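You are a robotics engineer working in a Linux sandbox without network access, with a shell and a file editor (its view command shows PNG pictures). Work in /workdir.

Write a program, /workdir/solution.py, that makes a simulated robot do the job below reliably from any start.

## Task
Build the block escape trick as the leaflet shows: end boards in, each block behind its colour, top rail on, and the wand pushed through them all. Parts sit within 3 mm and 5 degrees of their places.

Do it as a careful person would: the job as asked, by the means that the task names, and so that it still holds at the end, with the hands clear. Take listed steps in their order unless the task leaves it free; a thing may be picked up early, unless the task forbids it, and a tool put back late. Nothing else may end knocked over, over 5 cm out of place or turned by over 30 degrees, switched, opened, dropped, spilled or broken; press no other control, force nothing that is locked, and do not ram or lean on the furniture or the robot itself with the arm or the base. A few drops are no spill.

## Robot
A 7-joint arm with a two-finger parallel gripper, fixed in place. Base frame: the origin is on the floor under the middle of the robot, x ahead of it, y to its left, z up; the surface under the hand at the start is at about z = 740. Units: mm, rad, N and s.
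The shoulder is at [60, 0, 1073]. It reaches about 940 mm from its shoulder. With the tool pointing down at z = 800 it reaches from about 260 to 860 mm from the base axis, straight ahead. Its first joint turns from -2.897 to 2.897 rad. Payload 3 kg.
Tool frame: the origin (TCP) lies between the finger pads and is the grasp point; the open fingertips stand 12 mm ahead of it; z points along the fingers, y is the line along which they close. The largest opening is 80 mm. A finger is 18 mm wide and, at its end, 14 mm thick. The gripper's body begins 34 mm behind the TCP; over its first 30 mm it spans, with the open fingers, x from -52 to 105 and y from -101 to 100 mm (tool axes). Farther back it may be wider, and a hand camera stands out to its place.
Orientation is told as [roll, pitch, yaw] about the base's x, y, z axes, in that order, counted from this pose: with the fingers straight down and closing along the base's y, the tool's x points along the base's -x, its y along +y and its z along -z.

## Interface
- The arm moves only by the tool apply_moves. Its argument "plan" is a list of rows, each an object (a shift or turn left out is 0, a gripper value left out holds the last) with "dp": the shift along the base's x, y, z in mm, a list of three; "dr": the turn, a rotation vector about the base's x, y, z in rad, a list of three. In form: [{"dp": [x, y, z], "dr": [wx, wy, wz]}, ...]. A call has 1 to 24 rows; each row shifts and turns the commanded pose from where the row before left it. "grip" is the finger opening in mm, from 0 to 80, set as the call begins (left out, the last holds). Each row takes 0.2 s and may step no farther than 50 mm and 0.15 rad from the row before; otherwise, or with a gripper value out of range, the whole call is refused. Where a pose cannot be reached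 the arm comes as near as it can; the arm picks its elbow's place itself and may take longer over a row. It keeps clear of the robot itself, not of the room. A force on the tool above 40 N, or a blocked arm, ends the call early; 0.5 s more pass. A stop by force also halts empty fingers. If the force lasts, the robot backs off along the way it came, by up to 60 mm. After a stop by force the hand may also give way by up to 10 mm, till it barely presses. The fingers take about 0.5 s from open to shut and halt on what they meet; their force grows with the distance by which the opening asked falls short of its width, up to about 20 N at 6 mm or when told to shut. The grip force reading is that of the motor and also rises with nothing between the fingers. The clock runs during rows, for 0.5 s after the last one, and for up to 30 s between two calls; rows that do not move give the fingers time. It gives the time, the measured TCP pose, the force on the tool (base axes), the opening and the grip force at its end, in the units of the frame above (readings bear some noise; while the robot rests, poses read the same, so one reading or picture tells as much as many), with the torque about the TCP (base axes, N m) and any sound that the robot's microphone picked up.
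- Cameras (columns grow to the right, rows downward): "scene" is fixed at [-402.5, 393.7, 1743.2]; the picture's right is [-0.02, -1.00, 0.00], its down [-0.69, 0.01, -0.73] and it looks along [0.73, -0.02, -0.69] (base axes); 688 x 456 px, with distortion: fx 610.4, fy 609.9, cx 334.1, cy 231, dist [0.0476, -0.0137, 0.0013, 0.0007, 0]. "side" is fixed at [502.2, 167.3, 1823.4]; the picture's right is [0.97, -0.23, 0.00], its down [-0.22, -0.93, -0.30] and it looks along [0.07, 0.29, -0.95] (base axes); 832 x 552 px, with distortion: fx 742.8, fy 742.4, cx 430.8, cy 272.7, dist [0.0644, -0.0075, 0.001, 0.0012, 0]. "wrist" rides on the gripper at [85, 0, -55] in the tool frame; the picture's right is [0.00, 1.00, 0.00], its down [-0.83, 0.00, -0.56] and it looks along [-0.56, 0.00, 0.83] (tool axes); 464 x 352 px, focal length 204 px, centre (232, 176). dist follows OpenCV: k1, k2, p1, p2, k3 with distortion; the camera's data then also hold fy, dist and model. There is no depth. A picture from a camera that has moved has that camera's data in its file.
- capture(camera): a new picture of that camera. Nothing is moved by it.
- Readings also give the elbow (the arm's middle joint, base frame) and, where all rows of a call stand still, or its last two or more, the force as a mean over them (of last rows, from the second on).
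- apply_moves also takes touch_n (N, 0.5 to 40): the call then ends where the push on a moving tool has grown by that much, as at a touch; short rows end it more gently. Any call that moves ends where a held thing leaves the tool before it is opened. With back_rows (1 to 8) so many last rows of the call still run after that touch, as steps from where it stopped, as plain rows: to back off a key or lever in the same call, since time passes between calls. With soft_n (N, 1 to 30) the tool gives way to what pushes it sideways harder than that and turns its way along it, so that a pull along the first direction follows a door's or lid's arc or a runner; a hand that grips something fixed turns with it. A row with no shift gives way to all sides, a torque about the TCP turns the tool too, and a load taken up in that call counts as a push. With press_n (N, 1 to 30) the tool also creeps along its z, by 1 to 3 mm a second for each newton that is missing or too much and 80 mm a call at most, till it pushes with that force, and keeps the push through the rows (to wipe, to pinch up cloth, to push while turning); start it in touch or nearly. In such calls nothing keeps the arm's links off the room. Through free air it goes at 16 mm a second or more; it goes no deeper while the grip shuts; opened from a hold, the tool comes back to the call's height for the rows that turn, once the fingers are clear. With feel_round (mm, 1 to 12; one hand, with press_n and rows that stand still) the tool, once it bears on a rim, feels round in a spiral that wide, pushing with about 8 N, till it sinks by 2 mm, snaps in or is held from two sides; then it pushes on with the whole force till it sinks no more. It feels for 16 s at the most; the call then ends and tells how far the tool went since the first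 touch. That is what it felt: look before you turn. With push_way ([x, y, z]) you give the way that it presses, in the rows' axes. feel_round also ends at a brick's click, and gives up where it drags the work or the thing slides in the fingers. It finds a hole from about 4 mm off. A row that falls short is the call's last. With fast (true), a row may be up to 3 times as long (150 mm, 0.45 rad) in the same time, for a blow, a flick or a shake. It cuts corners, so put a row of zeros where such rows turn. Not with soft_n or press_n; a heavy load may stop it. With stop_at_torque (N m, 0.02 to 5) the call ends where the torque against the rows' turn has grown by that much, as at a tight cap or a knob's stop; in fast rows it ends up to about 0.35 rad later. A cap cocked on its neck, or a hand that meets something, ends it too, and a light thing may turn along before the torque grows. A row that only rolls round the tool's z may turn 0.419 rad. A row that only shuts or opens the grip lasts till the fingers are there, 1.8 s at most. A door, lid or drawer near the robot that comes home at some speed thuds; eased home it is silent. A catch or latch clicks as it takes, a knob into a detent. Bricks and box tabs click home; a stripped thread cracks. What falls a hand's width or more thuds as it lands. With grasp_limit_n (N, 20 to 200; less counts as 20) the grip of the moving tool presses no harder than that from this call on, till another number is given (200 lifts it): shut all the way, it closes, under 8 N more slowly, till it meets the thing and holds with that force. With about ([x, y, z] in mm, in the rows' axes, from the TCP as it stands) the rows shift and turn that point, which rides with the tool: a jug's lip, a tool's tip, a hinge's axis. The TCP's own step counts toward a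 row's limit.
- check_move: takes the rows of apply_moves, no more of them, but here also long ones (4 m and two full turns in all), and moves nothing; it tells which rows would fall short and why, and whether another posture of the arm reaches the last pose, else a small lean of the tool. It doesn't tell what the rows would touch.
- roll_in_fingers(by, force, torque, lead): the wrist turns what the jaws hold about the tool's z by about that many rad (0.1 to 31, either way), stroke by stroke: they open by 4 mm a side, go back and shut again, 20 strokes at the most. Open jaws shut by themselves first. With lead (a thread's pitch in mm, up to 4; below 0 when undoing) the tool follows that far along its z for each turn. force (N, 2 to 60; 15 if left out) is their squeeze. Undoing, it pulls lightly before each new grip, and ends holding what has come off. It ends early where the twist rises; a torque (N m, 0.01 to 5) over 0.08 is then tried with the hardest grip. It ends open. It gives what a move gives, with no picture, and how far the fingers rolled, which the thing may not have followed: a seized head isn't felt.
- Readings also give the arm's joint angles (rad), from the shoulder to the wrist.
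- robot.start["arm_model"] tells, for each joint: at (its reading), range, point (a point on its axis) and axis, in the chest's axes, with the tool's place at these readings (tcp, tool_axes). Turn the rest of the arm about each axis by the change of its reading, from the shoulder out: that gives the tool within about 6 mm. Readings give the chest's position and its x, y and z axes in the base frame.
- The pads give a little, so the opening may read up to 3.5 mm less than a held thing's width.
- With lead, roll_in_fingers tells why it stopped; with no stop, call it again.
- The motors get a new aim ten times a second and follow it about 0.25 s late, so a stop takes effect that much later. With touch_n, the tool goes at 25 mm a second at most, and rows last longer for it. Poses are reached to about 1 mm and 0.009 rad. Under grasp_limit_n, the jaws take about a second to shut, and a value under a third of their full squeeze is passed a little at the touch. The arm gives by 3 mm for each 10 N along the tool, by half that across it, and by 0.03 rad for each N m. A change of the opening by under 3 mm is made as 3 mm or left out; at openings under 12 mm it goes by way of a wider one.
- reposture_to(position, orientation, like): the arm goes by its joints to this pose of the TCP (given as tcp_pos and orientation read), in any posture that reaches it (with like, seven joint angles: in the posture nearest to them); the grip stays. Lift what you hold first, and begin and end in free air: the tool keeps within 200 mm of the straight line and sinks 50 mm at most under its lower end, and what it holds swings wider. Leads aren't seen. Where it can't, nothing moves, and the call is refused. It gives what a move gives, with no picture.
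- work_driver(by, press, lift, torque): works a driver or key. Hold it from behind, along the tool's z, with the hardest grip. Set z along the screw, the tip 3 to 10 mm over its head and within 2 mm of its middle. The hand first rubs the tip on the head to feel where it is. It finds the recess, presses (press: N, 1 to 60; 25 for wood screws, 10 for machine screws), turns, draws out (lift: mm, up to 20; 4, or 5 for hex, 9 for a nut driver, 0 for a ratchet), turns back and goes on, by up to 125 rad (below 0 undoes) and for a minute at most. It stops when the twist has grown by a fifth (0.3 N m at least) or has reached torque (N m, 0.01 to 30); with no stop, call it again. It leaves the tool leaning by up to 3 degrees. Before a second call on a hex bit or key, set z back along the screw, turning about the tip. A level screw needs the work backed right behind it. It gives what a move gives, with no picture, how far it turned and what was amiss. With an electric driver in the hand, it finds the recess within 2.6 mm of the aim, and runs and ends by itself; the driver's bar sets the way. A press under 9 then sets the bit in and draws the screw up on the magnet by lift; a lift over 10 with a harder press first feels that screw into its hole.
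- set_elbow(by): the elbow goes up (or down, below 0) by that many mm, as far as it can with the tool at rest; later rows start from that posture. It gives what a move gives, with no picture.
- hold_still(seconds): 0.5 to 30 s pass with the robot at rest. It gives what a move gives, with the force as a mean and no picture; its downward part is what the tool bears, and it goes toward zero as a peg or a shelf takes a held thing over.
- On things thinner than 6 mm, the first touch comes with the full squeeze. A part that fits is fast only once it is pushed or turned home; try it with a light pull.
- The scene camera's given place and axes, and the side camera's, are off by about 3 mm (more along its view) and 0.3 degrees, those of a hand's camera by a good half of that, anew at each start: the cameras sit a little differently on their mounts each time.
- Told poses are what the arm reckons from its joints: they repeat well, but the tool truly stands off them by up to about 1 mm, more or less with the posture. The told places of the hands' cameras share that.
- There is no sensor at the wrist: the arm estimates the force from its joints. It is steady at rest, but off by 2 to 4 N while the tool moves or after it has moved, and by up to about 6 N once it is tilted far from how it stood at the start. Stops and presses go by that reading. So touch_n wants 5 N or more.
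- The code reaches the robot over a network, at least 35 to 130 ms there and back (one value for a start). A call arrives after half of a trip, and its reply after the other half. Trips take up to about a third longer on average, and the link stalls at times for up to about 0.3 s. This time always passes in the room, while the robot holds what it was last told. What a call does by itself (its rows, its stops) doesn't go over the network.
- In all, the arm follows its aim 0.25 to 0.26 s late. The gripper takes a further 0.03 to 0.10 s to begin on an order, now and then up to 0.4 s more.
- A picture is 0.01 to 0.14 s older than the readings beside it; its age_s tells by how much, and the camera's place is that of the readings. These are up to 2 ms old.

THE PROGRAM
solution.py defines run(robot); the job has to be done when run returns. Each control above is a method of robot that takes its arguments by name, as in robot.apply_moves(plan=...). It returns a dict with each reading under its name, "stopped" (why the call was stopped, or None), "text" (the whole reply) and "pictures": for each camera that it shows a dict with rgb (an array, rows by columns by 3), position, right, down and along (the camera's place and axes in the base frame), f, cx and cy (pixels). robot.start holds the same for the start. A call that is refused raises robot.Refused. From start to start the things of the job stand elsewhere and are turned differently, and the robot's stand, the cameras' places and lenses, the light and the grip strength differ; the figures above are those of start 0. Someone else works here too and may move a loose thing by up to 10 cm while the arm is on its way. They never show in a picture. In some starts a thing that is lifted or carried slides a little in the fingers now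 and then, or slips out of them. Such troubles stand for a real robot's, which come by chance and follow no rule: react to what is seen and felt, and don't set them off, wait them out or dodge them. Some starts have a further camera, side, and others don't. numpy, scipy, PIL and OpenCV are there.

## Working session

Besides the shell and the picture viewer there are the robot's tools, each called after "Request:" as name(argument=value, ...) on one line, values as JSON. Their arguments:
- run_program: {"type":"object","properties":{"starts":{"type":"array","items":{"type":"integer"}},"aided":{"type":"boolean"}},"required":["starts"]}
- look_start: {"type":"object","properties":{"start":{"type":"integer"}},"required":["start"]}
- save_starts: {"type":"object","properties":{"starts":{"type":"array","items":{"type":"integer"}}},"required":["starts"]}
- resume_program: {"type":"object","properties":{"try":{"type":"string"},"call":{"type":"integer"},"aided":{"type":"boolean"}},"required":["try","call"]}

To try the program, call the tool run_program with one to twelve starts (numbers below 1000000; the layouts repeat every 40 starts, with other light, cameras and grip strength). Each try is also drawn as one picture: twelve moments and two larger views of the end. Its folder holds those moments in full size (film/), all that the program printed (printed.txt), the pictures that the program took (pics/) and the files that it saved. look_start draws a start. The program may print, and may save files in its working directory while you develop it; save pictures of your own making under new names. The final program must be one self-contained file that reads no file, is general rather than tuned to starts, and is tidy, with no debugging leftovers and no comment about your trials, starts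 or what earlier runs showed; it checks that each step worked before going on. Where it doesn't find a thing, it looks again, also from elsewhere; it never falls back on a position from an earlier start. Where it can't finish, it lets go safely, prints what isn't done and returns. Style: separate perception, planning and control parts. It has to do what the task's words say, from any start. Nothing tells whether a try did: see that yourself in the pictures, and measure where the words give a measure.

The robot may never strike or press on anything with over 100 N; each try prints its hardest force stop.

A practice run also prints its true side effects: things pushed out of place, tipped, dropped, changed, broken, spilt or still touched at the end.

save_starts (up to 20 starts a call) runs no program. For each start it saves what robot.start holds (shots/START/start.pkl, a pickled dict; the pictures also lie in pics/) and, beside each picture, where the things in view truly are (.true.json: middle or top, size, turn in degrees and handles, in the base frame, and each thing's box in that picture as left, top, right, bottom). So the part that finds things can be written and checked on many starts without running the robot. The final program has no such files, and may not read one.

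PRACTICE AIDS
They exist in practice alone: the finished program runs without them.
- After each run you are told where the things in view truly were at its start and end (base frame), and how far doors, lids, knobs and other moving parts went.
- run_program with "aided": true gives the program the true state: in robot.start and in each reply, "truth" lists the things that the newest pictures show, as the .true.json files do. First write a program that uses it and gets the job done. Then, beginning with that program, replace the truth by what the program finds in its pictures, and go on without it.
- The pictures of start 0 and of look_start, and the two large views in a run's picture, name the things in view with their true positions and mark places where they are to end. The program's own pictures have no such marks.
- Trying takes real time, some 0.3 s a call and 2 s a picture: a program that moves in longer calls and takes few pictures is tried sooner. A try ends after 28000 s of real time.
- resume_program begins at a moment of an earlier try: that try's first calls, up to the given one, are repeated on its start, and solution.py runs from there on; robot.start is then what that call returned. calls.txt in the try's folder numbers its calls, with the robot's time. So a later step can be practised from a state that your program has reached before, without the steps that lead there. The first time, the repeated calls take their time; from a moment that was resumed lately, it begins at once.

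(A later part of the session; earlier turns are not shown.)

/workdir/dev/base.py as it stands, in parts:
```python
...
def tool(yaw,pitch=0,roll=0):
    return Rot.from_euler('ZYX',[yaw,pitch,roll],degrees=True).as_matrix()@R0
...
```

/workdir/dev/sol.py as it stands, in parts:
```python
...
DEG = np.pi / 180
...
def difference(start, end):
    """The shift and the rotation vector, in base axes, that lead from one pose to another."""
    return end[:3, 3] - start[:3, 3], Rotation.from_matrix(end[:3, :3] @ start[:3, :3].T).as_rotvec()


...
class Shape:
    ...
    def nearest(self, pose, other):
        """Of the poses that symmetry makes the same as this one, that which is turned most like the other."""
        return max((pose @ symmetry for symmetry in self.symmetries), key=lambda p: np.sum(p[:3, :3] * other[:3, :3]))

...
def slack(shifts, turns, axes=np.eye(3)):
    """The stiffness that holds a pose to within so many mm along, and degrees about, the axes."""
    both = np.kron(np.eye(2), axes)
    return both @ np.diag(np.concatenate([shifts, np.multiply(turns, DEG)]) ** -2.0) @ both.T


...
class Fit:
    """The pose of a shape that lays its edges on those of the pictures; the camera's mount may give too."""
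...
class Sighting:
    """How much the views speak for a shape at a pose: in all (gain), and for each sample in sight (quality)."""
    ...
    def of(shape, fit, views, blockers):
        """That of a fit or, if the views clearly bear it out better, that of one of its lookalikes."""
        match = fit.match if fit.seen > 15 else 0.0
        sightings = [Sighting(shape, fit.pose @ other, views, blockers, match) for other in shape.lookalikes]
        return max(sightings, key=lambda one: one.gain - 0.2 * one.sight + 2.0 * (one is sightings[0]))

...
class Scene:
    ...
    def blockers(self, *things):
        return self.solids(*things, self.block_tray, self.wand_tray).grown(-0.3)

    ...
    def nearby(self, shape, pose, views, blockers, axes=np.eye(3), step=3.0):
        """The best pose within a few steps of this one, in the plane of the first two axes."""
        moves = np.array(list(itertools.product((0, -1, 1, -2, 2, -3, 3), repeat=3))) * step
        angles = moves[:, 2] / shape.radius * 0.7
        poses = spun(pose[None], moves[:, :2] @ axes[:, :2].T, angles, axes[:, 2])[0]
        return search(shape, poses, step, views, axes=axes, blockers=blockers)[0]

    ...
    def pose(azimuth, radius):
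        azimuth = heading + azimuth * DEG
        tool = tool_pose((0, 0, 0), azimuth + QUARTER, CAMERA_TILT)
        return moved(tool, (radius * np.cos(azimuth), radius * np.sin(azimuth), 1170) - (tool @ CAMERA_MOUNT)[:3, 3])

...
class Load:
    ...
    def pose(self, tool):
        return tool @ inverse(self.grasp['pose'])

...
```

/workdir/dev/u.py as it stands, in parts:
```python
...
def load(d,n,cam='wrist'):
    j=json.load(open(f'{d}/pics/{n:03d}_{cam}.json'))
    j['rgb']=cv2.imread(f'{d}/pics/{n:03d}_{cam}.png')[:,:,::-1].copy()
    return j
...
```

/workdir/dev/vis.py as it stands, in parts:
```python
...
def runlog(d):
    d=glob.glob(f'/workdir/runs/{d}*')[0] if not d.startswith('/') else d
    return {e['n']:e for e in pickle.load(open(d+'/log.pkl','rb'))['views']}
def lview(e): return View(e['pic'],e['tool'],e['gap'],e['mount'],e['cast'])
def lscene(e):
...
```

View /workdir/v/n.png

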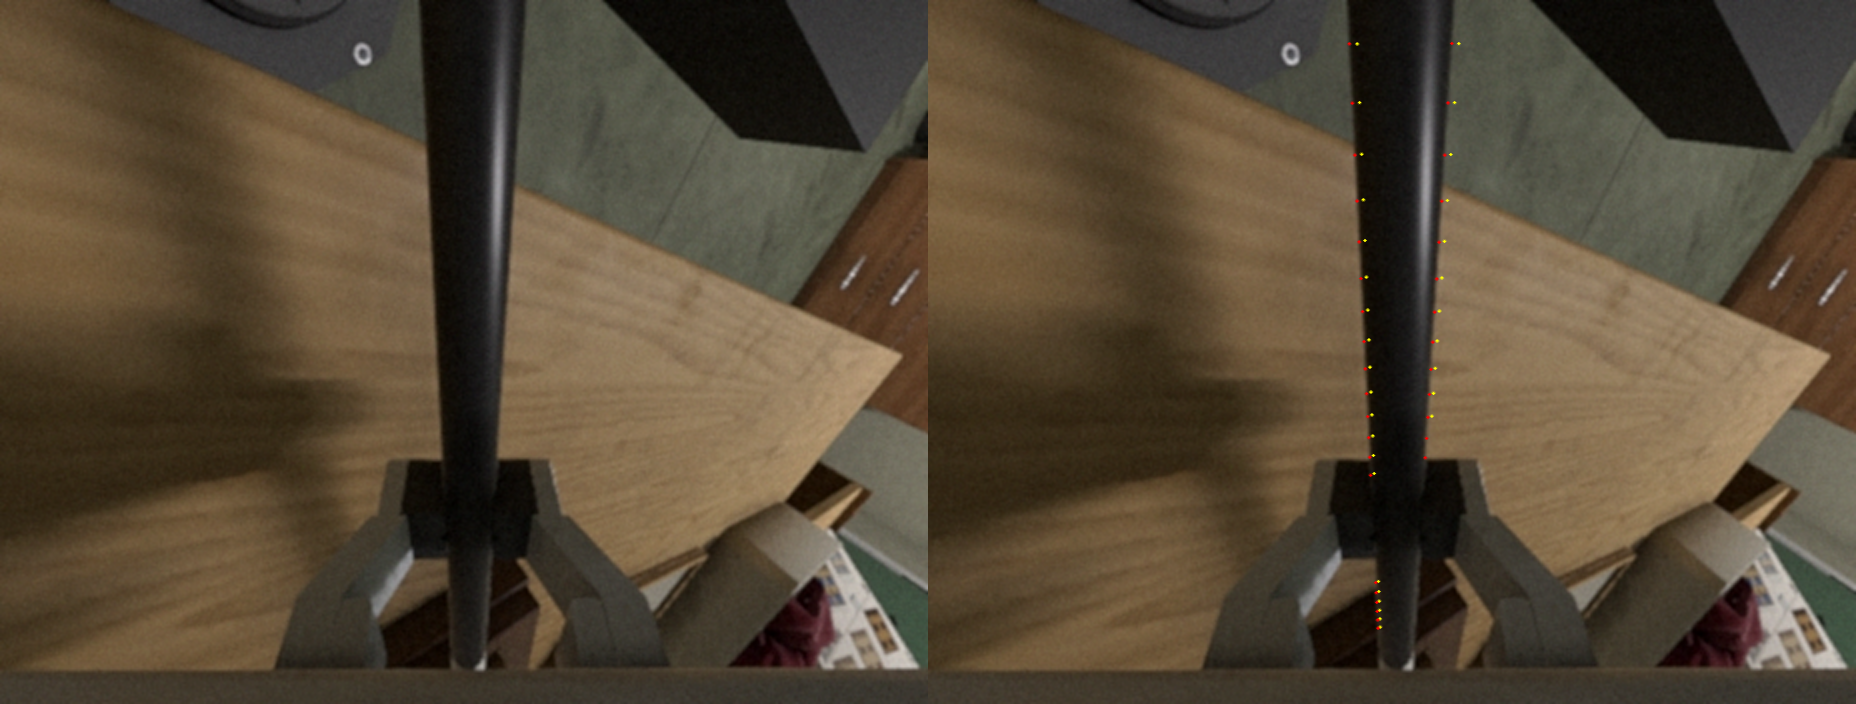

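```bash
cd /workdir/dev && cat > t26.py <<'E'
from vis import *
NM={'wand':'black wand'}
def rel(a,b,axes):
    m,s=difference(a,b); return '[%5.1f %4.1f %4.1f|%4.1f %4.1f %4.1f]'%(*(m@axes),*(s@axes/DEG))
for d in sorted(glob.glob(f'/workdir/runs/{sys.argv[1]}*/log.pkl')):
    run=d.split('/')[-2]; L=runlog(run)
    for n,e in L.items():
        if not e['load'] or sys.argv[2] not in e['load'][0]: continue
        sc=lscene(e); t=sc.held; v=lview(e); shape=t.shape; axes=v.tool[:3,:3]; b=sc.blockers(t); P=t.pose
        T=[q for q in e['truth'] if q['name']==NM.get(t.name,t.name)]
        if not T or e['gap']<5: continue
        T=min(T,key=lambda q:np.linalg.norm(P[:3,3]-q['centre']))
        slid = sc.nearby(shape, P, [v], b, axes[:, [2, 0, 1]], step=4.0)
        firm = Fit(shape, P, [v], slack((1, 0.3, 0.7), (0.5, 0.7, 0.2), axes), b)
        loose = Fit(shape, slid, [v], slack((3, 0.5, 3), (5, 4, 0.5), axes), b, blur=3)
        mid = Fit(shape, P, [v], slack((2, 0.7, 2), (1, 1.5, 0.7), axes), b, blur=3)
        S=[Sighting.of(shape,f,[v],b) for f in (firm,mid,loose)]
        print(run[9:],n,'true',((T['centre']-P[:3,3])@axes).round(1),*['%s g%.0f/%.0f m%.2f'%(rel(P,s.pose,axes),s.gain,s.sight,s.match) for s in S])
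E
python3 t26.py '01[1245]' wand
```

```text
0 53 true [ 0.2  0.1 -0.9] [  0.5 -0.0 -0.2| 0.0  0.3  0.1] g44/75 m0.80 [  0.6 -0.2 -0.5| 0.0  0.3  0.2] g43/73 m0.83 [  1.1  0.3  6.3|-0.3  4.0 -0.0] g45/88 m0.79
0 54 true [ 0.4 -0.7 -0.1] [  0.5 -0.5  0.3| 0.0 -0.0  0.0] g44/77 m0.77 [  0.5 -0.6  0.8| 0.0  0.2  0.1] g44/77 m0.81 [  1.3 -0.0  8.7|-1.4  4.6 -0.2] g46/100 m0.73
0 55 true [ 0.1  0.1 -0.7] [  0.6 -0.1 -0.0| 0.0  0.1  0.0] g46/77 m0.79 [  0.7 -0.2  0.1| 0.0  0.3  0.1] g46/78 m0.79 [  1.2  0.4  7.1|-1.2  4.0 -0.2] g39/94 m0.71
0 56 true [ 0.8  0.6 -0.6] [  1.0  0.0 -0.1| 0.0  0.0 -0.1] g44/79 m0.78 [  1.0  0.0 -0.4| 0.0  0.0 -0.1] g43/79 m0.78 [  3.0 -0.6 12.0| 2.1  8.1  0.2] g67/114 m0.52
0 57 true [ 0.9  0.3 -0.2] [  0.8  0.3 -0.1|-0.0  0.1 -0.1] g44/78 m0.80 [  0.8  0.4 -0.2|-0.0  0.1 -0.1] g45/78 m0.83 [ -6.2  0.1  7.9| 0.3  5.5  0.1] g51/100 m0.68
0 58 true [ 0.3 -0.4 -0.4] [  0.3 -0.5 -0.1| 0.0  0.1 -0.0] g46/74 m0.73 [  0.3 -0.7 -0.6| 0.0 -0.0  0.1] g45/75 m0.78 [  0.6 -0.0  6.2|-0.9  2.9 -0.2] g42/87 m0.77
0 59 true [ 0.2 -0.3  0.3] [  0.7 -0.1 -0.0| 0.0  0.2  0.1] g32/78 m0.78 [  0.8 -0.2  0.1| 0.0  0.3  0.1] g32/78 m0.79 [  3.3  1.5 17.9|-4.9  9.8 -0.4] g52/155 m0.43
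0 60 true [ 0.6 -0.  -0.6] [  0.7 -0.2  0.1| 0.0  0.1  0.0] g48/78 m0.85 [  0.7 -0.3  0.3| 0.0  0.2  0.0] g48/78 m0.86 [ -3.2  0.0  5.1|-0.4  2.9 -0.1] g45/89 m0.74
0 61 true [ 0.7  0.6 -0.1] [  0.9  0.2 -0.1|-0.0  0.3  0.1] g31/77 m0.81 [  0.9  0.5 -0.2|-0.0  0.4 -0.1] g30/77 m0.82 [-11.8  1.0 12.8|-2.1  7.2 -0.2] g31/114 m0.55
0 62 true [ 0.9 -0.4  0.2] [  0.6 -0.3  0.1| 0.0  0.0 -0.1] g47/78 m0.85 [  0.7 -0.3  0.5| 0.0  0.3 -0.0] g47/78 m0.86 [ -3.1 -0.0  4.4|-0.8  2.4 -0.2] g42/88 m0.74
0 63 true [ 0.3  0.6 -0.3] [  0.9  0.1 -0.1|-0.0  0.1  0.1] g30/77 m0.77 [  0.9  0.0 -0.1|-0.0  0.1  0.1] g30/77 m0.77 [  3.4 -0.5 13.5| 3.7  9.1  0.3] g66/127 m0.49
0 64 true [ 0.9 -0.7  0. ] [  0.5 -0.3  0.0| 0.0  0.3 -0.0] g47/78 m0.84 [  0.5 -0.4  0.3| 0.0  0.6  0.0] g47/79 m0.85 [  1.1  0.0  6.3|-0.9  4.1 -0.2] g53/93 m0.77
0 65 true [ 1.4 -0.2 -0.8] [  1.3 -0.1 -0.0| 0.0  0.4  0.1] g35/77 m0.77 [  1.4 -0.2  0.5| 0.0  0.8  0.1] g36/77 m0.78 [  1.7 -0.0  3.9| 0.0  2.9  0.0] g37/84 m0.83
0 66 true [ 0.4 -0.5  0.1] [  0.5 -0.4  0.1| 0.0  0.1 -0.1] g47/77 m0.76 [  0.5 -0.6  0.4| 0.0  0.3  0.0] g47/77 m0.78 [  2.2  0.5 14.4|-3.5  7.7 -0.3] g55/124 m0.65
0 67 true [ 0.8 -0.   0.2] [  0.8  0.2 -0.1|-0.0  0.1  0.0] g32/77 m0.91 [  0.8  0.3 -0.1|-0.0  0.3  0.0] g33/78 m0.92 [  1.0  0.5  2.8|-0.7  2.0 -0.1] g38/84 m0.90
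0 68 true [ 0.7  0.6 -0.7] [  0.5 -0.2  0.0| 0.0  0.3  0.0] g46/78 m0.80 [  0.6 -0.3  0.4| 0.0  0.6  0.1] g47/78 m0.83 [  1.3 -0.0  6.5|-0.4  4.4 -0.1] g47/92 m0.76
0 69 true [ 0.6  0.6 -0.5] [  0.9  0.0 -0.1|-0.0  0.0 -0.1] g30/79 m0.85 [  1.0  0.1  0.0|-0.0  0.2 -0.1] g30/80 m0.85 [  1.2  0.2  2.9|-0.6  1.9 -0.2] g29/84 m0.81
0 70 true [ 1.3  0.1 -0.1] [  0.7 -0.1  0.1| 0.0  0.1  0.0] g50/78 m0.87 [  0.7 -0.1  0.4| 0.0  0.4  0.1] g50/79 m0.87 [  1.0  0.1  3.9|-0.2  2.4 -0.1] g53/85 m0.88
0 71 true [ 0.7 -0.4  0.4] [  0.6 -0.0  0.1| 0.0  0.1  0.1] g34/77 m0.79 [  0.6 -0.1  0.3| 0.0  0.2  0.1] g35/77 m0.80 [  3.6 -1.0 14.4| 5.2 10.0  0.4] g74/134 m0.41
0 72 true [0.6 0.  0.4] [  0.4 -0.3  0.1| 0.0  0.1 -0.0] g46/78 m0.82 [  0.4 -0.3  0.4| 0.0  0.3  0.0] g47/79 m0.83 [ -5.7 -0.2  7.0|-0.2  4.0 -0.1] g44/94 m0.69
0 73 true [ 0.3 -0.4  0.2] [  0.8 -0.1 -0.2| 0.0  0.2 -0.1] g32/76 m0.83 [  0.8 -0.1 -0.5| 0.0  0.1 -0.0] g32/75 m0.83 [  1.3 -0.2  5.2| 0.3  3.4  0.0] g40/86 m0.74
0 74 true [ 0.6 -0.1  0.7] [  0.5 -0.4  0.2| 0.0  0.1  0.1] g48/77 m0.80 [  0.6 -0.5  0.6| 0.0  0.3  0.1] g48/77 m0.84 [  0.9 -0.3  4.3| 0.3  2.5  0.0] g53/86 m0.86
0 75 true [0.5 0.1 0.4] [  0.9 -0.1  0.0| 0.0  0.1  0.0] g49/78 m0.87 [  0.9 -0.2  0.2| 0.0  0.3  0.0] g49/78 m0.87 [ -3.0  0.1  4.2|-0.4  2.6 -0.1] g47/88 m0.74
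0 76 true [ 0.9  0.4 -0. ] [  0.5 -0.2  0.0| 0.0  0.2  0.0] g46/77 m0.74 [  0.6 -0.3  0.3| 0.0  0.4  0.1] g46/78 m0.76 [ -1.5 -0.0  4.5|-0.3  2.6 -0.1] g41/89 m0.63
0 77 true [ 0.2 -0.   0.4] [  0.5 -0.1  0.1| 0.0  0.0 -0.1] g43/77 m0.69 [  0.6 -0.2  0.6| 0.0  0.3  0.0] g45/78 m0.69 [ -2.4 -0.2  6.2| 0.0  3.2 -0.0] g43/92 m0.61
0 78 true [1.  0.4 0.9] [  0.7 -0.3  0.2| 0.0  0.0  0.1] g47/79 m0.77 [  0.7 -0.4  0.4| 0.0  0.1  0.1] g47/79 m0.80 [ -0.7  0.0  5.7|-0.5  3.7 -0.1] g43/96 m0.61
0 79 true [ 0.7  0.4 -0.1] [  0.7 -0.3  0.1| 0.0  0.1  0.0] g47/79 m0.78 [  0.7 -0.4  0.3| 0.0  0.3  0.1] g47/79 m0.80 [ -2.9 -0.1  4.6|-0.3  3.2 -0.1] g45/90 m0.66
0 80 true [ 0.7 -0.   0.7] [  0.8 -0.3  0.0| 0.0  0.1 -0.1] g47/77 m0.70 [  0.8 -0.5  0.2| 0.0  0.2  0.0] g47/77 m0.71 [  2.1  0.4 12.2|-2.8  6.7 -0.4] g48/113 m0.66
0 81 true [1.1 0.2 0.2] [  0.9  0.1  0.0|-0.0  0.1  0.0] g29/78 m0.83 [  1.0  0.1  0.3|-0.0  0.4  0.0] g29/78 m0.83 [  1.9  0.9 10.1|-2.5  5.5 -0.3] g48/106 m0.80
0 82 true [ 0.8 -0.4  0.6] [  0.8 -0.1 -0.0| 0.0  0.2 -0.0] g36/78 m0.87 [  0.8 -0.2  0.2| 0.0  0.3 -0.0] g36/78 m0.87 [  1.8  0.5  9.1|-2.2  5.4 -0.3] g22/100 m0.71
0 83 true [ 0.6  0.5 -0.2] [  0.5  0.1 -0.1|-0.0  0.1 -0.0] g43/78 m0.86 [  0.5  0.1 -0.2|-0.0  0.1 -0.0] g43/78 m0.86 [  0.9  0.0  4.6| 0.0  3.0  0.0] g48/86 m0.78
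0 84 true [ 0.7 -0.7 -0.2] [  0.8 -0.6  0.2| 0.0  0.1 -0.1] g45/77 m0.82 [  0.8 -0.7  0.6| 0.0  0.2 -0.0] g45/77 m0.85 [  1.7 -0.1  8.4|-1.7  4.8 -0.3] g49/100 m0.73
0 85 true [ 0.5 -0.3  0.2] [  0.2 -0.4  0.1| 0.0  0.1 -0.0] g44/76 m0.73 [  0.2 -0.5  0.3| 0.0  0.3  0.0] g45/77 m0.78 [ -4.9 -0.3  3.2|-0.0  2.0 -0.0] g40/85 m0.68
5 51 true [-0.9  0.7 -0.8] [  0.0  0.6 -0.2|-0.0 -0.0 -0.0] g41/93 m0.79 [  0.1  0.7 -0.4|-0.0  0.1 -0.0] g40/93 m0.81 [  4.7  0.6 -0.2|-0.6 -0.9 -0.0] g40/90 m0.81
5 52 true [-0.3  1.   0. ] [  0.1  0.2 -0.1|-0.0 -0.1 -0.2] g34/92 m0.72 [  0.3  0.3 -0.2|-0.0 -0.1 -0.2] g34/92 m0.72 [ -7.3  0.5  3.2|-0.8 -0.4 -0.2] g29/97 m0.79
14 108 true [-2.2 -0.3 -0.4] [  0.0 -0.6  0.1| 0.0  0.6  0.3] g46/80 m0.68 [  0.0 -0.7 -0.2| 0.0  0.6  0.5] g45/80 m0.75 [ -7.7 -0.5  2.3| 1.4  2.4  0.3] g54/91 m0.77
14 109 true [-1.7 -0.4 -0.2] [ -0.0  0.0 -0.1|-0.0  0.1  0.0] g28/80 m0.77 [ -0.0  0.0 -0.2|-0.0  0.0  0.0] g28/79 m0.76 [  0.3 -1.0  8.5| 6.5  3.9  0.8] g54/126 m0.40
14 110 true [-1.8  0.1 -0.5] [ -0.0 -0.0 -0.2|-0.0  0.2 -0.1] g47/79 m0.73 [ -0.0  0.0 -0.2|-0.0  0.4 -0.1] g48/80 m0.74 [  6.4  0.1  1.0|-0.8  2.1 -0.2] g53/92 m0.72
14 111 true [-1.5 -0.8 -0. ] [  0.0  0.1  0.3| 0.0  0.0  0.1] g30/82 m0.65 [  0.0  0.0  0.9| 0.0  0.3  0.2] g29/85 m0.69 [-11.8 -0.6  6.3| 4.9  5.4  0.5] g50/134 m0.36
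14 112 true [-0.9  0.6 -0.4] [ -0.0  0.0 -0.1|-0.0  0.1 -0.0] g47/78 m0.74 [ -0.0  0.0 -0.2|-0.0  0.1 -0.0] g47/78 m0.74 [ -4.1  0.2  1.7|-0.7  2.0 -0.2] g50/88 m0.78
14 113 true [-1.3 -0.8 -0.1] [ -0.0  0.2  0.1| 0.0  0.2  0.1] g27/78 m0.69 [  0.0  0.2  0.4|-0.0  0.6  0.2] g29/79 m0.69 [  0.4 -0.4  5.1| 5.3  6.2  0.6] g52/131 m0.36
14 114 true [-0.7  0.8 -0. ] [ -0.0 -0.2 -0.2| 0.0  0.2 -0.1] g48/79 m0.73 [ -0.0 -0.2 -0.1| 0.0  0.4 -0.1] g49/80 m0.75 [-12.3  0.2  4.3|-1.0  1.8 -0.2] g47/94 m0.76
14 115 true [-2.  -0.7 -0.2] [  0.0  0.2  0.0|-0.0 -0.1 -0.1] g28/78 m0.70 [  0.0  0.3 -0.1|-0.0 -0.3 -0.2] g27/78 m0.71 [  5.8 -0.4  4.1| 4.8  5.0  0.6] g50/121 m0.36
14 116 true [-0.9  0.6 -0.3] [ -0.0 -0.0 -0.1| 0.0  0.2  0.0] g50/81 m0.75 [ -0.0 -0.0 -0.1| 0.0  0.3  0.0] g50/81 m0.76 [-12.5  0.1  2.2|-0.6  2.0 -0.1] g54/92 m0.76
14 117 true [-1.4 -0.4  0.3] [ -0.0  0.2 -0.1|-0.0  0.0  0.0] g28/80 m0.74 [ -0.0  0.2 -0.1|-0.0  0.0  0.0] g27/79 m0.74 [  3.7 -0.6  4.6| 6.3  5.0  0.8] g51/123 m0.39
14 118 true [-0.9  0.5 -0.3] [ -0.0 -0.3 -0.1| 0.0  0.3 -0.0] g47/79 m0.74 [ -0.0 -0.3 -0.1| 0.0  0.4 -0.0] g47/80 m0.74 [-15.6  0.0  3.6|-0.9  2.8 -0.2] g51/95 m0.76
14 119 true [-1.7 -0.9 -0.2] [ -0.0 -0.2  0.1|-0.0  0.0 -0.2] g27/80 m0.69 [ -0.0 -0.2  0.5|-0.0  0.3 -0.3] g28/81 m0.70 [-10.9 -1.1  8.9| 2.8  5.3  0.2] g59/135 m0.38
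14 120 true [-1.   0.8 -0.3] [ -0.0  0.2  0.1| 0.0  0.3  0.4] g48/80 m0.74 [ -0.0  0.2  0.1| 0.0  0.3  0.4] g48/80 m0.76 [  7.6  0.5  2.3| 0.8  0.4  0.4] g48/88 m0.75
14 121 true [-1.2 -0.6 -0.4] [ -0.0  0.2 -0.1|-0.0  0.1  0.1] g27/79 m0.70 [ -0.0  0.2 -0.1|-0.0  0.2  0.1] g27/79 m0.71 [-16.1 -0.6  6.7| 5.5  6.8  0.6] g51/133 m0.36
14 122 true [-1.1  0.5 -0.8] [ -0.0  0.2 -0.1| 0.0  0.4  0.2] g46/79 m0.71 [ -0.0  0.1 -0.3| 0.0  0.6  0.3] g46/78 m0.73 [ -9.7  0.3  1.9| 0.3  2.3  0.2] g52/90 m0.82
14 123 true [-1.  -0.4 -0.3] [ -0.0  0.3  0.0|-0.0  0.0  0.0] g28/79 m0.69 [  0.0  0.4 -0.0|-0.0 -0.1 -0.1] g28/79 m0.71 [ -9.4 -0.5  6.0| 4.7  6.1  0.5] g54/132 m0.34
14 124 true [-0.5 -0.   0. ] [ -0.0  0.1 -0.2|-0.0  0.2 -0.0] g47/78 m0.75 [ -0.0  0.1 -0.2|-0.0  0.4 -0.1] g48/79 m0.76 [-12.8  0.3  2.2|-0.9  2.1 -0.2] g51/89 m0.76
14 125 true [-0.6 -0.4 -0.6] [ -0.0  0.4 -0.1|-0.0  0.1  0.1] g25/80 m0.72 [ -0.0  0.4 -0.1|-0.0  0.2  0.1] g25/80 m0.71 [ -8.0 -0.4  5.9| 5.2  6.1  0.6] g53/130 m0.36
14 126 true [-0.5  0.6 -0.2] [ -0.0  0.0  0.1| 0.0  0.4  0.3] g49/81 m0.71 [  0.0 -0.0  0.1| 0.0  0.6  0.4] g50/81 m0.74 [-11.6  0.2  3.5| 0.7  3.2  0.2] g55/101 m0.75
14 127 true [-1.5 -0.9 -0.5] [ -0.0  0.3 -0.0|-0.0  0.1  0.1] g24/78 m0.66 [ -0.0  0.3 -0.1|-0.0  0.2  0.0] g24/78 m0.67 [  3.9 -0.3  3.9| 5.4  6.1  0.6] g50/122 m0.35
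14 128 true [-0.8  0.8 -0.4] [ -0.0  0.1 -0.3|-0.0  0.2 -0.1] g47/78 m0.71 [ -0.0  0.1 -0.3|-0.0  0.6 -0.1] g48/79 m0.74 [  5.5  0.2  0.3|-0.5  1.1 -0.1] g49/84 m0.74
14 129 true [-1.6 -0.8 -0.3] [ -0.0 -0.2 -0.1| 0.0  0.1 -0.1] g26/77 m0.70 [ -0.0 -0.2 -0.2| 0.0  0.1 -0.1] g26/77 m0.70 [ -1.2 -0.8  4.2| 4.6  6.2  0.4] g50/125 m0.36
14 130 true [-1.  -0.  -0.5] [ -0.0 -0.3 -0.1| 0.0  0.3 -0.0] g47/80 m0.73 [ -0.0 -0.3 -0.1| 0.0  0.5 -0.1] g47/80 m0.74 [ -7.5 -0.1  2.0|-0.7  2.6 -0.2] g53/92 m0.78
14 131 true [-0.8 -0.2  0.3] [  0.0 -0.0  0.1| 0.0 -0.1 -0.0] g25/78 m0.71 [ -0.0 -0.0 -0.0|-0.0 -0.2 -0.0] g25/78 m0.72 [-10.9 -1.2  8.7| 4.8  5.5  0.5] g60/131 m0.39
14 132 true [-0.5  0.6  0. ] [ -0.0  0.0 -0.0| 0.0  0.4  0.4] g46/80 m0.71 [ -0.0 -0.0 -0.3| 0.0  0.4  0.5] g46/80 m0.74 [  7.6  0.4  3.4| 0.7  2.0  0.3] g50/104 m0.68
14 133 true [-0.6 -0.6  0. ] [ -0.0  0.1 -0.1| 0.0  0.2  0.1] g28/79 m0.73 [ -0.0  0.1 -0.2|-0.0  0.3  0.0] g28/79 m0.72 [ -1.5 -0.5  4.8| 4.9  6.3  0.5] g50/130 m0.37
14 134 true [-0.6 -0.1 -0.2] [ -0.0 -0.3 -0.1| 0.0  0.3 -0.0] g46/79 m0.74 [ -0.0 -0.3 -0.0| 0.0  0.5 -0.0] g47/80 m0.76 [-10.1 -0.0  2.9|-0.1  0.7 -0.0] g46/86 m0.79
14 135 true [-0.5 -0.2  0.1] [ -0.0 -0.0 -0.0| 0.0  0.1  0.0] g27/79 m0.71 [  0.0 -0.0  0.1| 0.0  0.2  0.0] g27/79 m0.71 [  3.0 -0.7  4.4| 5.7  6.2  0.6] g50/129 m0.36
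14 136 true [-0.2  0.2 -0.4] [ -0.0 -0.0 -0.2|-0.0  0.3 -0.1] g48/78 m0.72 [ -0.0  0.0 -0.3|-0.0  0.5 -0.1] g49/78 m0.74 [  4.5  0.1  0.7|-0.6  1.5 -0.2] g49/84 m0.76
14 137 true [-0.6 -0.6  0.5] [ -0.0  0.2 -0.2|-0.0  0.2  0.0] g29/79 m0.70 [ -0.0  0.3 -0.2|-0.0  0.3  0.0] g29/79 m0.70 [  8.1 -0.3  4.0| 6.1  4.5  0.8] g47/121 m0.37
14 138 true [-0.2  0.6 -0.7] [ -0.0  0.0 -0.2| 0.0  0.3  0.1] g46/78 m0.74 [ -0.0  0.0 -0.4| 0.0  0.4  0.1] g47/78 m0.74 [-15.5  0.2  2.0|-0.4  2.3 -0.1] g51/88 m0.77
14 139 true [-0.3 -1.   0.6] [ -0.0 -0.0 -0.1|-0.0  0.1 -0.0] g27/80 m0.70 [  0.0 -0.1 -0.0| 0.0  0.2 -0.0] g27/80 m0.70 [ -8.3 -0.9  7.1| 5.1  6.7  0.5] g51/136 m0.36
23 60 true [-0.8 -0.4 -0.2] [  0.0 -0.3  0.1| 0.0 -0.1  0.0] g43/77 m0.85 [  0.0 -0.3 -0.0| 0.0 -0.3  0.1] g42/75 m0.85 [  3.9 -0.2  2.0| 0.0  1.7 -0.0] g48/85 m0.80
23 61 true [-0.2 -0.2 -0.9] [ -0.0  0.0 -0.2| 0.0  0.4  0.2] g29/77 m0.86 [ -0.0 -0.0 -0.4| 0.0  0.6  0.2] g29/77 m0.88 [-11.6  1.0 11.0|-2.6  7.1 -0.3] g56/143 m0.70
23 62 true [-0.4  0.  -0.4] [ -0.0 -0.3  0.0| 0.0  0.0 -0.0] g43/77 m0.87 [ -0.0 -0.3 -0.0| 0.0  0.1 -0.0] g43/77 m0.88 [ 12.1 -0.2  1.4|-0.1  1.4 -0.1] g47/81 m0.85
23 63 true [ 0.1 -0.3 -0.3] [  0.0 -0.3 -0.1| 0.0  0.4  0.1] g29/78 m0.83 [  0.0 -0.4 -0.5| 0.0  0.6  0.2] g29/78 m0.87 [  4.0  0.2  6.1|-1.5  5.2 -0.2] g44/111 m0.73
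23 64 true [ 0.2 -0.4 -0.6] [ -0.0 -0.5  0.1| 0.0  0.1 -0.0] g42/76 m0.85 [  0.0 -0.6  0.1| 0.0  0.1  0.0] g42/76 m0.86 [  3.2 -0.2  4.4|-0.7  2.9 -0.2] g42/92 m0.79
23 65 true [-0.3  0.7 -0.9] [ -0.0  0.0 -0.1| 0.0  0.4  0.1] g29/78 m0.87 [ -0.0  0.0 -0.2| 0.0  0.6  0.2] g29/78 m0.88 [-12.1  1.3 12.3|-4.2  9.3 -0.4] g49/154 m0.43
23 66 true [-0.6 -0.4 -0.9] [ -0.0 -0.5  0.1| 0.0  0.1 -0.0] g42/75 m0.85 [  0.0 -0.6 -0.1| 0.0  0.1 -0.0] g42/75 m0.87 [  3.0  0.1  7.0|-2.3  4.9 -0.4] g43/114 m0.75
23 67 true [ 0.5 -0.1  0.1] [ -0.0 -0.0 -0.1| 0.0  0.4  0.1] g29/79 m0.85 [ -0.0 -0.0 -0.3| 0.0  0.6  0.1] g30/79 m0.87 [-10.2  0.9  9.6|-4.6  9.9 -0.4] g49/150 m0.44
23 68 true [-0.2 -0.3 -0.8] [  0.0 -0.2  0.0| 0.0 -0.0 -0.0] g43/76 m0.85 [  0.0 -0.2 -0.1| 0.0 -0.1  0.0] g43/75 m0.86 [  6.7 -0.1  1.7|-0.2  2.0 -0.1] g46/80 m0.85
23 69 true [ 0.3 -0.4  0.2] [ -0.0 -0.1 -0.1| 0.0  0.4  0.1] g29/78 m0.87 [ -0.0 -0.1 -0.2| 0.0  0.6  0.2] g30/78 m0.89 [-14.7  1.0 10.8|-4.3  9.4 -0.4] g50/154 m0.45
23 70 true [0.2 0.1 0. ] [ -0.0 -0.5  0.1| 0.0  0.0 -0.0] g43/76 m0.84 [ -0.0 -0.6  0.1| 0.0 -0.0 -0.0] g43/76 m0.86 [  4.2 -0.3  3.4|-0.5  2.7 -0.2] g47/91 m0.78
23 71 true [-0.2 -0.2 -0.1] [ -0.0 -0.0 -0.1| 0.0  0.4  0.1] g29/78 m0.87 [ -0.0 -0.0 -0.1| 0.0  0.6  0.2] g29/78 m0.87 [-16.1  1.3 12.5|-4.9 10.6 -0.4] g50/155 m0.43
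23 72 true [-0.  -0.2 -0.7] [  0.0 -0.3  0.0| 0.0  0.0 -0.0] g42/76 m0.84 [  0.0 -0.3 -0.1| 0.0 -0.1  0.0] g42/76 m0.85 [ 11.5 -0.2  1.6| 0.1  1.5 -0.1] g46/83 m0.82
23 73 true [ 0.1  0.4 -0.6] [  0.0 -0.2 -0.1| 0.0  0.4  0.1] g28/77 m0.85 [  0.0 -0.3 -0.1| 0.0  0.6  0.1] g28/77 m0.87 [-14.1  1.1 13.8|-4.6  9.1 -0.4] g48/154 m0.48
23 74 true [ 0.3 -0.1 -0.8] [  0.0 -0.4  0.1| 0.0  0.1  0.1] g43/76 m0.84 [  0.0 -0.5 -0.1| 0.0  0.0  0.1] g42/75 m0.85 [ 16.7 -0.3  1.8| 0.3  1.8 -0.0] g47/85 m0.79
23 75 true [-0.4 -0.2 -0.4] [  0.0 -0.4 -0.1| 0.0  0.5  0.1] g29/76 m0.87 [  0.0 -0.5 -0.2| 0.0  0.7  0.1] g29/76 m0.90 [  2.1  0.7 11.8|-3.4  7.7 -0.3] g46/148 m0.49
23 76 true [ 0.1  0.3 -0.8] [  0.0 -0.0 -0.1| 0.0  0.2  0.2] g42/76 m0.82 [  0.0 -0.1 -0.3| 0.0  0.1  0.2] g42/75 m0.85 [  3.4  0.0  1.7| 0.3  1.9  0.1] g47/84 m0.79
23 77 true [-0.1  0.2 -0.3] [ -0.0 -0.2 -0.3|-0.0  0.2 -0.3] g27/77 m0.85 [ -0.0 -0.1 -0.4|-0.0  0.6 -0.4] g28/77 m0.88 [ -8.4  1.4 12.8|-8.0  9.9 -0.8] g48/149 m0.36
23 78 true [ 0.  -0.8 -0.4] [  0.0 -0.8  0.3| 0.0  0.3  0.2] g41/76 m0.74 [  0.1 -1.0  0.3| 0.0  0.3  0.4] g42/78 m0.85 [-10.5 -0.1 10.2|-0.8  5.9 -0.1] g49/128 m0.68
23 79 true [ 0.7 -0.1 -0.1] [ -0.0 -0.1 -0.3| 0.0  0.6  0.1] g28/77 m0.86 [ -0.0 -0.2 -0.5| 0.0  0.8  0.2] g29/78 m0.89 [-16.4  1.3 14.5|-4.4  9.7 -0.4] g49/155 m0.46
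23 80 true [ 0.4 -0.6  0.1] [  0.0 -0.4  0.0| 0.0  0.2  0.0] g43/77 m0.82 [  0.0 -0.5 -0.1| 0.0  0.4  0.1] g44/78 m0.86 [ -9.7  0.3  9.5|-2.3  5.9 -0.3] g47/122 m0.74
23 81 true [ 0.9 -0.4 -0.1] [ -0.0 -0.1 -0.2| 0.0  0.5  0.2] g29/79 m0.86 [ -0.0 -0.2 -0.4| 0.0  0.7  0.2] g30/78 m0.89 [-17.1  1.2 12.8|-4.3  9.9 -0.4] g52/158 m0.47
23 82 true [-0.2 -0.3 -0.1] [  0.0 -0.1  0.0| 0.0  0.3  0.3] g41/75 m0.77 [  0.0 -0.2 -0.1| 0.0  0.4  0.5] g42/74 m0.85 [-12.2  0.2  6.6|-0.5  6.3 -0.1] g45/107 m0.75
23 83 true [ 0.4 -0.2  0.1] [ -0.0  0.1 -0.2| 0.0  0.5  0.2] g27/77 m0.86 [ -0.0  0.0 -0.3| 0.0  0.6  0.2] g28/76 m0.88 [-10.1  1.6 15.7|-4.0  7.9 -0.3] g45/148 m0.51
23 84 true [ 1.7  0.  -0.9] [  0.0 -0.3  0.1| 0.0  0.3  0.4] g42/77 m0.77 [  0.0 -0.5 -0.1| 0.0  0.3  0.5] g43/77 m0.85 [ 18.8 -0.2  1.1| 1.0  2.5  0.3] g48/85 m0.81
23 85 true [ 0.1  0.1 -0.1] [  0.0 -0.2 -0.2| 0.0  0.6  0.1] g28/77 m0.85 [  0.0 -0.3 -0.2| 0.0  0.9  0.1] g28/77 m0.89 [-15.6  1.1 13.5|-4.3  9.5 -0.4] g47/156 m0.46
23 86 true [ 0.8  0.1 -0. ] [ -0.0 -0.2 -0.1| 0.0  0.2 -0.0] g42/75 m0.81 [ -0.0 -0.3 -0.2| 0.0  0.3  0.0] g43/76 m0.86 [ 17.6 -0.2  0.9|-0.1  2.0 -0.1] g47/82 m0.85
23 87 true [ 0.5 -0.3  0.1] [ -0.0 -0.1 -0.3|-0.0  0.2 -0.3] g27/74 m0.83 [ -0.0 -0.0 -0.5|-0.0  0.7 -0.4] g27/76 m0.89 [-14.5  1.2 10.7|-7.6 10.2 -0.7] g47/152 m0.40
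23 88 true [ 0.3  0.5 -0. ] [  0.0 -0.2 -0.0| 0.0  0.2  0.0] g41/74 m0.83 [  0.0 -0.3 -0.1| 0.0  0.4  0.1] g42/74 m0.82 [ 16.6 -0.2  1.4| 0.0  1.7 -0.0] g46/83 m0.83
23 89 true [ 0.1 -0.1 -0.5] [ -0.0 -0.1 -0.2| 0.0  0.5  0.1] g28/77 m0.86 [ -0.0 -0.2 -0.3| 0.0  0.8  0.1] g29/78 m0.89 [-13.3  1.3 14.2|-4.6  9.4 -0.4] g48/153 m0.48
23 90 true [ 0.7  0.  -0.5] [ -0.0  0.1 -0.2| 0.0  0.3  0.2] g41/76 m0.84 [ -0.0 -0.0 -0.6| 0.0  0.3  0.3] g42/74 m0.88 [  4.1  0.2  2.6| 0.4  2.2  0.2] g42/85 m0.77
23 91 true [ 0.3 -0.4 -0.1] [  0.0 -0.3 -0.1| 0.0  0.6  0.2] g28/77 m0.84 [  0.0 -0.4 -0.1| 0.0  0.9  0.2] g29/77 m0.89 [  4.5  0.5  8.7|-2.4  7.1 -0.3] g46/144 m0.63
14 58 true [-0.3  0.3 -0.6] [ -0.0 -0.3 -0.4| 0.0  0.2 -0.1] g40/73 m0.81 [  0.0 -0.3 -0.9| 0.0  0.0 -0.1] g40/72 m0.82 [  6.2 -0.5  1.1| 0.6  1.8  0.1] g42/81 m0.79
22 55 true [-2.1 -0.1 -0.2] [ -0.1  0.1  0.3| 0.1 -0.2 -0.1] g27/61 m0.84 [ -0.1  0.2  0.7| 0.1 -0.4 -0.2] g26/61 m0.87 [ -3.8  0.1  3.4| 0.6  2.4 -0.0] g28/67 m0.81
22 56 true [-2.2 -0.2 -0.8] [  0.0  0.2 -0.0|-0.1  0.0  0.1] g25/60 m0.88 [ -0.0  0.2  0.0|-0.0  0.0  0.1] g25/60 m0.88 [  4.4  0.1  4.1|-1.2  2.8  0.0] g30/66 m0.80
23 44 true [ 0.1  0.1 -1.3] [  0.0  0.0 -0.2|-0.0 -0.2  0.1] g29/76 m0.81 [  0.0  0.0 -0.5|-0.0 -0.5  0.2] g27/73 m0.83 [ 12.8  0.1  0.3|-0.4  1.9 -0.1] g43/96 m0.74
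45 47 true [ 0.7 -0.2 -0.3] [ -0.1 -0.1  0.1| 0.0 -0.2 -0.1] g34/88 m0.77 [  0.1 -0.1  0.3|-0.0 -0.4 -0.1] g34/88 m0.77 [ -9.3  0.1  1.5|-0.8  0.9 -0.3] g34/97 m0.83
106 56 true [ 0.7  0.4 -1.1] [ -0.2 -0.2 -0.2|-0.2 -1.6 -0.2] g36/109 m0.88 [ -0.1 -0.2 -0.2|-0.1 -1.8 -0.3] g35/108 m0.90 [ -9.3  0.1  2.3|-1.7 -1.2 -0.1] g32/114 m0.87
108 44 true [ 0.7 -0.2 -1.1] [ -0.0 -0.8 -0.4| 0.0  0.1 -0.1] g38/71 m0.89 [ -0.0 -0.9 -0.7| 0.0  0.2 -0.0] g38/71 m0.92 [ -4.5 -0.9  0.3| 0.9  1.3  0.0] g39/74 m0.88
115 41 true [-0.2 -0.6 -0.6] [  0.0 -0.5  0.5| 0.0 -0.2  0.2] g18/84 m0.72 [  0.0 -0.6  0.9| 0.0 -0.3  0.3] g17/84 m0.80 [-11.2  0.0  7.3|-0.8  4.4 -0.1] g22/128 m0.69
117 52 true [-1.1  0.2  0.1] [ -0.3 -0.0  0.1| 0.0 -0.1 -0.0] g26/101 m0.77 [ -0.0 -0.3  0.6| 0.0  0.4  0.1] g29/102 m0.74 [  0.1  0.2  6.9|-1.0  3.3 -0.1] g35/117 m0.83
80 55 true [ 0.3 -0.4 -0.3] [ -0.3 -0.4  0.3| 0.0  0.0 -0.1] g34/82 m0.79 [ -0.2 -0.5  1.1| 0.0  0.5 -0.1] g34/83 m0.82 [ 12.6  0.4  9.8|-4.0  6.0 -0.5] g29/120 m0.70
89 51 true [-0.7  0.7 -0.7] [  0.0  0.0  0.1| 0.0  0.1  0.2] g29/99 m0.72 [  0.0 -0.4  0.5| 0.0  0.3  0.4] g30/101 m0.76 [  0.4  0.2  7.6| 0.7  3.8  0.2] g31/112 m0.76
91 58 true [-0.2  0.3  1.5] [  0.1  0.2  0.9|-0.0 -0.2  0.1] g36/91 m0.79 [  0.2  0.2  1.6|-0.0 -0.6  0.1] g36/91 m0.85 [ -9.9  0.1  2.3| 0.7  1.0  0.3] g41/98 m0.85
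91 59 true [16.7  0.6 -2. ] [ -0.0  0.2 -0.2| 0.0  0.1  0.1] g43/107 m0.82 [  0.1  0.2 -0.4| 0.0  0.2  0.1] g43/107 m0.83 [-14.2  0.2  1.1|-0.3  2.1 -0.0] g45/118 m0.79
```

```bash
cd /workdir/dev && cat > t26.py <<'E'
from vis import *
NM={'wand':'black wand'}
R=[]
for d in sorted(glob.glob(f'/workdir/runs/{sys.argv[1]}*/log.pkl')):
    run=d.split('/')[-2]; L=runlog(run); last=None; k=0
    for n,e in L.items():
        if not e['load']: continue
        k=k+1 if last==e['load'][0] else 0; last=e['load'][0]
        if k>2: continue
        sc=lscene(e); t=sc.held; v=lview(e); shape=t.shape; axes=v.tool[:3,:3]; b=sc.blockers(t); P=t.pose
        T=[q for q in e['truth'] if q['name']==NM.get(t.name,t.name)]
        if not T or e['gap']<5: continue
        T=min(T,key=lambda q:np.linalg.norm(P[:3,3]-q['centre']))
        slid = sc.nearby(shape, P, [v], b, axes[:, [2, 0, 1]], step=4.0)
        firm = Fit(shape, P, [v], slack((1, 0.3, 0.7), (0.5, 0.7, 0.2), axes), b)
        loose = Fit(shape, slid, [v], slack((3, 0.5, 3), (5, 4, 0.5), axes), b, blur=3)
        mid = Fit(shape, P, [v], slack((2, 0.7, 2), (1, 1.5, 0.7), axes), b, blur=3)
        S=[Sighting.of(shape,f,[v],b) for f in (firm,mid,loose)]
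        R.append((run,n,t.name,(T['centre']-P[:3,3])@axes,[((s.pose[:3,3]-T['centre'])@axes,difference(P,shape.nearest(s.pose,P))[1]@axes/DEG,s.gain,s.sight,s.quality,s.match) for s in S]))
pickle.dump(R,open('/tmp/held.pkl','wb'))
E
python3 t26.py '01[1245]'; cat > t27.py <<'E'
import pickle,numpy as np
np.set_printoptions(precision=1,suppress=True,linewidth=200)
R=pickle.load(open('/tmp/held.pkl','rb'))
N=np.linalg.norm
for kind in ('block','board','rail','wand'):
    Q=[r for r in R if kind in r[2]]
    still=[r for r in Q if N(r[3])<2.5]
    print(kind,len(Q),'still',len(still),*['%s rms %.2f max %.1f ang %.1f/%.1f'%(nm,np.sqrt(np.mean([N(r[4][i][0])**2 for r in still])),max(N(r[4][i][0]) for r in still),np.sqrt(np.mean([N(r[4][i][1])**2 for r in still])),max(N(r[4][i][1]) for r in still)) for i,nm in enumerate(('firm','mid','loose'))])
    print('   still: loose merit lead',np.sort([r[4][2][4]+r[4][2][5]-r[4][0][4]-r[4][0][5] for r in still])[-6:].round(2).tolist())
    for r in Q:
        if N(r[3])>=2.5: print('  ',r[0],r[1],r[3],*['e%.1f a%.0f g%.0f/%.0f m%.2f |'%(N(s[0]),N(s[1]),s[2],s[3],s[5]) for s in r[4]])
E
python3 t27.py
```

```text
block 142 still 133 firm rms 0.92 max 2.5 ang 11.0/90.0 mid rms 0.96 max 2.6 ang 7.8/89.8 loose rms 2.04 max 13.0 ang 24.0/92.0
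   still: loose merit lead [0.08, 0.08, 0.11, 0.31, 0.37, 0.38]
   011_start5 38 [ 5.6  1.5 -6.8] e8.5 a90 g23/80 m0.26 | e1.0 a3 g34/88 m0.57 | e0.8 a4 g32/87 m0.60 |
   011_start5 41 [ 5.2  0.1 -6.4] e7.8 a90 g27/80 m0.23 | e0.5 a3 g33/88 m0.59 | e0.3 a4 g33/87 m0.60 |
   012_start14 23 [ 1.1 -0.9 -2.4] e1.3 a0 g37/81 m0.75 | e1.1 a1 g37/82 m0.80 | e1.8 a11 g42/83 m0.56 |
   012_start14 36 [2.8 0.3 1. ] e2.4 a1 g23/97 m0.42 | e1.3 a1 g40/96 m0.67 | e1.3 a1 g41/96 m0.66 |
   014_start23 21 [ 1.7 -0.6 -2.1] e1.0 a1 g37/81 m0.74 | e0.6 a1 g38/81 m0.85 | e1.2 a5 g38/81 m0.77 |
   014_start45 36 [ 6.2  0.2 -1.2] e3.3 a90 g49/96 m0.44 | e1.5 a0 g46/82 m0.84 | e1.3 a0 g46/82 m0.85 |
   014_start45 37 [ 3.1 -0.2 -0.9] e0.9 a0 g62/97 m0.62 | e0.4 a0 g63/97 m0.67 | e0.3 a0 g63/97 m0.67 |
   015_start108 21 [ 1.3 -0.6 -2.3] e1.0 a0 g40/80 m0.81 | e0.7 a0 g40/80 m0.88 | e0.8 a3 g38/80 m0.78 |
   015_start117 22 [  6.5   0.8 -11.5] e13.4 a0 g41/70 m0.48 | e13.4 a0 g41/70 m0.50 | e0.9 a19 g39/78 m0.66 |
board 42 still 39 firm rms 0.84 max 1.7 ang 0.4/0.7 mid rms 0.87 max 1.8 ang 0.7/1.5 loose rms 5.73 max 19.3 ang 8.6/18.0
   still: loose merit lead [0.02, 0.02, 0.02, 0.02, 0.02, 0.03]
   011_start5 13 [ 0.3  0.8 17.2] e16.9 a0 g-13/84 m0.24 | e16.6 a1 g-11/85 m0.24 | e1.2 a2 g32/96 m0.68 |
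   015_start106 21 [ 2.4 -1.  12.4] e12.2 a0 g-15/79 m0.24 | e11.7 a0 g-14/80 m0.25 | e1.1 a0 g34/90 m0.75 |
   015_start80 12 [ 0.2 -0.  14.8] e14.6 a0 g6/52 m0.42 | e13.0 a1 g5/50 m0.44 | e0.5 a0 g23/52 m0.88 |
rail 23 still 18 firm rms 0.89 max 1.9 ang 0.4/0.9 mid rms 0.91 max 1.9 ang 0.5/0.9 loose rms 3.49 max 10.1 ang 1.1/3.4
   still: loose merit lead [0.03, 0.03, 0.04, 0.05, 0.06, 0.09]
   011_start0 47 [ 2.6 -0.7 24.8] e24.9 a0 g-3/37 m0.24 | e24.7 a0 g0/40 m0.24 | e6.1 a10 g8/49 m0.35 |
   011_start0 48 [-5.7 -0.5  3.4] e7.2 a0 g17/50 m0.39 | e8.5 a1 g18/49 m0.45 | e0.7 a4 g24/46 m0.62 |
   014_start14 55 [ 1.2  1.1 -2.2] e1.8 a0 g31/59 m0.81 | e1.5 a0 g32/58 m0.78 | e5.1 a1 g33/59 m0.78 |
   015_start80 45 [ 3.3 -0.5 22.6] e22.8 a0 g-4/45 m0.18 | e23.5 a0 g-3/42 m0.20 | e36.6 a6 g-2/8 m0.24 |
   015_start80 52 [-0.3  0.2  2.7] e1.8 a1 g41/78 m0.64 | e0.2 a2 g43/80 m0.81 | e0.2 a2 g44/80 m0.82 |
wand 24 still 23 firm rms 1.28 max 2.4 ang 0.4/1.7 mid rms 1.36 max 2.4 ang 0.5/1.8 loose rms 9.61 max 16.6 ang 3.6/7.6
   still: loose merit lead [0.03, 0.03, 0.04, 0.07, 0.1, 0.11]
   015_start91 59 [16.7  0.6 -2. ] e16.8 a0 g43/107 m0.82 | e16.7 a0 g43/107 m0.83 | e31.0 a2 g45/118 m0.79 |
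```

```bash
cd /workdir/dev && cat >> t27.py <<'E'
print()
for r in R:
    if 'block' in r[2] and N(r[3])<2.5 and (N(r[4][0][1])>45 or N(r[4][1][1])>45 or r[4][2][4]+r[4][2][5]-r[4][0][4]-r[4][0][5]>0.1): print('  ',r[0],r[1],r[2],r[3],*['e%.1f a%.0f g%.0f/%.0f m%.2f |'%(N(s[0]),N(s[1]),s[2],s[3],s[5]) for s in r[4]])
E
python3 t27.py | tail -7; grep -E "p2[1-4]\]" ../runs/015_start117/hook.txt | cut -c1-200 | sed 's/  */ /g'
```

```text
   011_start5 29 blue block [-0.4  1.2 -0.3] e1.0 a90 g41/80 m0.59 | e0.9 a90 g41/80 m0.61 | e1.0 a90 g41/80 m0.61 |
   012_start14 20 yellow block [-0.3 -0.7 -2.2] e2.5 a0 g41/84 m0.51 | e2.6 a1 g40/84 m0.57 | e0.9 a15 g42/80 m0.84 |
   014_start14 19 yellow block [ 1.5  0.5 -1.4] e2.0 a0 g42/84 m0.56 | e2.3 a1 g42/84 m0.63 | e1.6 a15 g47/81 m0.86 |
   014_start14 20 yellow block [ 1.2  0.9 -1.5] e2.0 a0 g43/84 m0.60 | e2.2 a1 g43/84 m0.64 | e1.8 a15 g46/80 m0.84 |
   014_start22 36 blue block [-1.8 -0.2  0.2] e0.8 a1 g50/96 m0.56 | e0.7 a3 g50/96 m0.66 | e0.6 a4 g50/97 m0.67 |
   015_start91 34 green block [-0.4  0.2  0. ] e0.8 a90 g33/82 m0.67 | e1.1 a1 g35/98 m0.69 | e2.2 a90 g35/81 m0.60 |
[142s c78 p21] held yellow block True [ 8.8 -0.5 -9.5] [-0.3 19.4 -0. ] q41/0.59 err [ 0.5 7.9 -10.3] -0.0
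[142s c78 p21] plinth True [ 0.2 -0.2 0.4] [ 0. -0. -0.] q0.44 err [-0.6 -0.8 -0.2] 0.2
[145s c80 p22] held yellow block True [ 0.1 -0.2 -0.1] [ 0.1 -0.1 0.1] q41/0.58 err [ 5. 10.3 -6.9] -0.6 tilt20
[150s c83 p22] INSERT r640 tw72 p-29 ro0 spare end [ 0.1 0.5 -2.4] [-0.2 -0. 0.2] None [-0.7, 1.9, 1.4]
[154s c87 p23] track yellow block True [-5.1 0.5 -0.2] [-0. 0.1 0.2] q72/0.59 err [ 0.3 -0.3 -0.1] -0.4 
[159s c90 p23] SEIZE yellow block w32 gap46 at [-0. 0. 6.] r641 tw72 p-0 ro-0 read 31.6 off [0.4 0. 0.4] [ 0. -0.1 0. ]
[164s c94 p24] held yellow block True [-0. -0.1 -0.1] [ 0.2 0.7 -0. ] q35/0.36 err [-0.2 -0.6 -0.6] 0.3
[164s c94 p24] plinth True [-0.1 0.2 0. ] [-0. -0. -0.] q0.46 err [-0.4 -0.7 -0.2] 0.2
[170s c98 p24] touch [-0.8 0.6 -2.8] [ 0.1 0.2 -0.1] [-0.8, 0.4, 0.8]
[170s c98 p24] INSERT r483 tw96 p-1 ro-0 mouth [-0.6 0.5 0.3] [ 0.1 0.1 -0.1] -> [-0.1 0.2 -0.2] [ 0.1 0.1 -0.1] n1 end [-0.4 -0.2 0. ] [ 0.1 -0.1 0.1] touch [-0.8, 0.4, 0.8]
```

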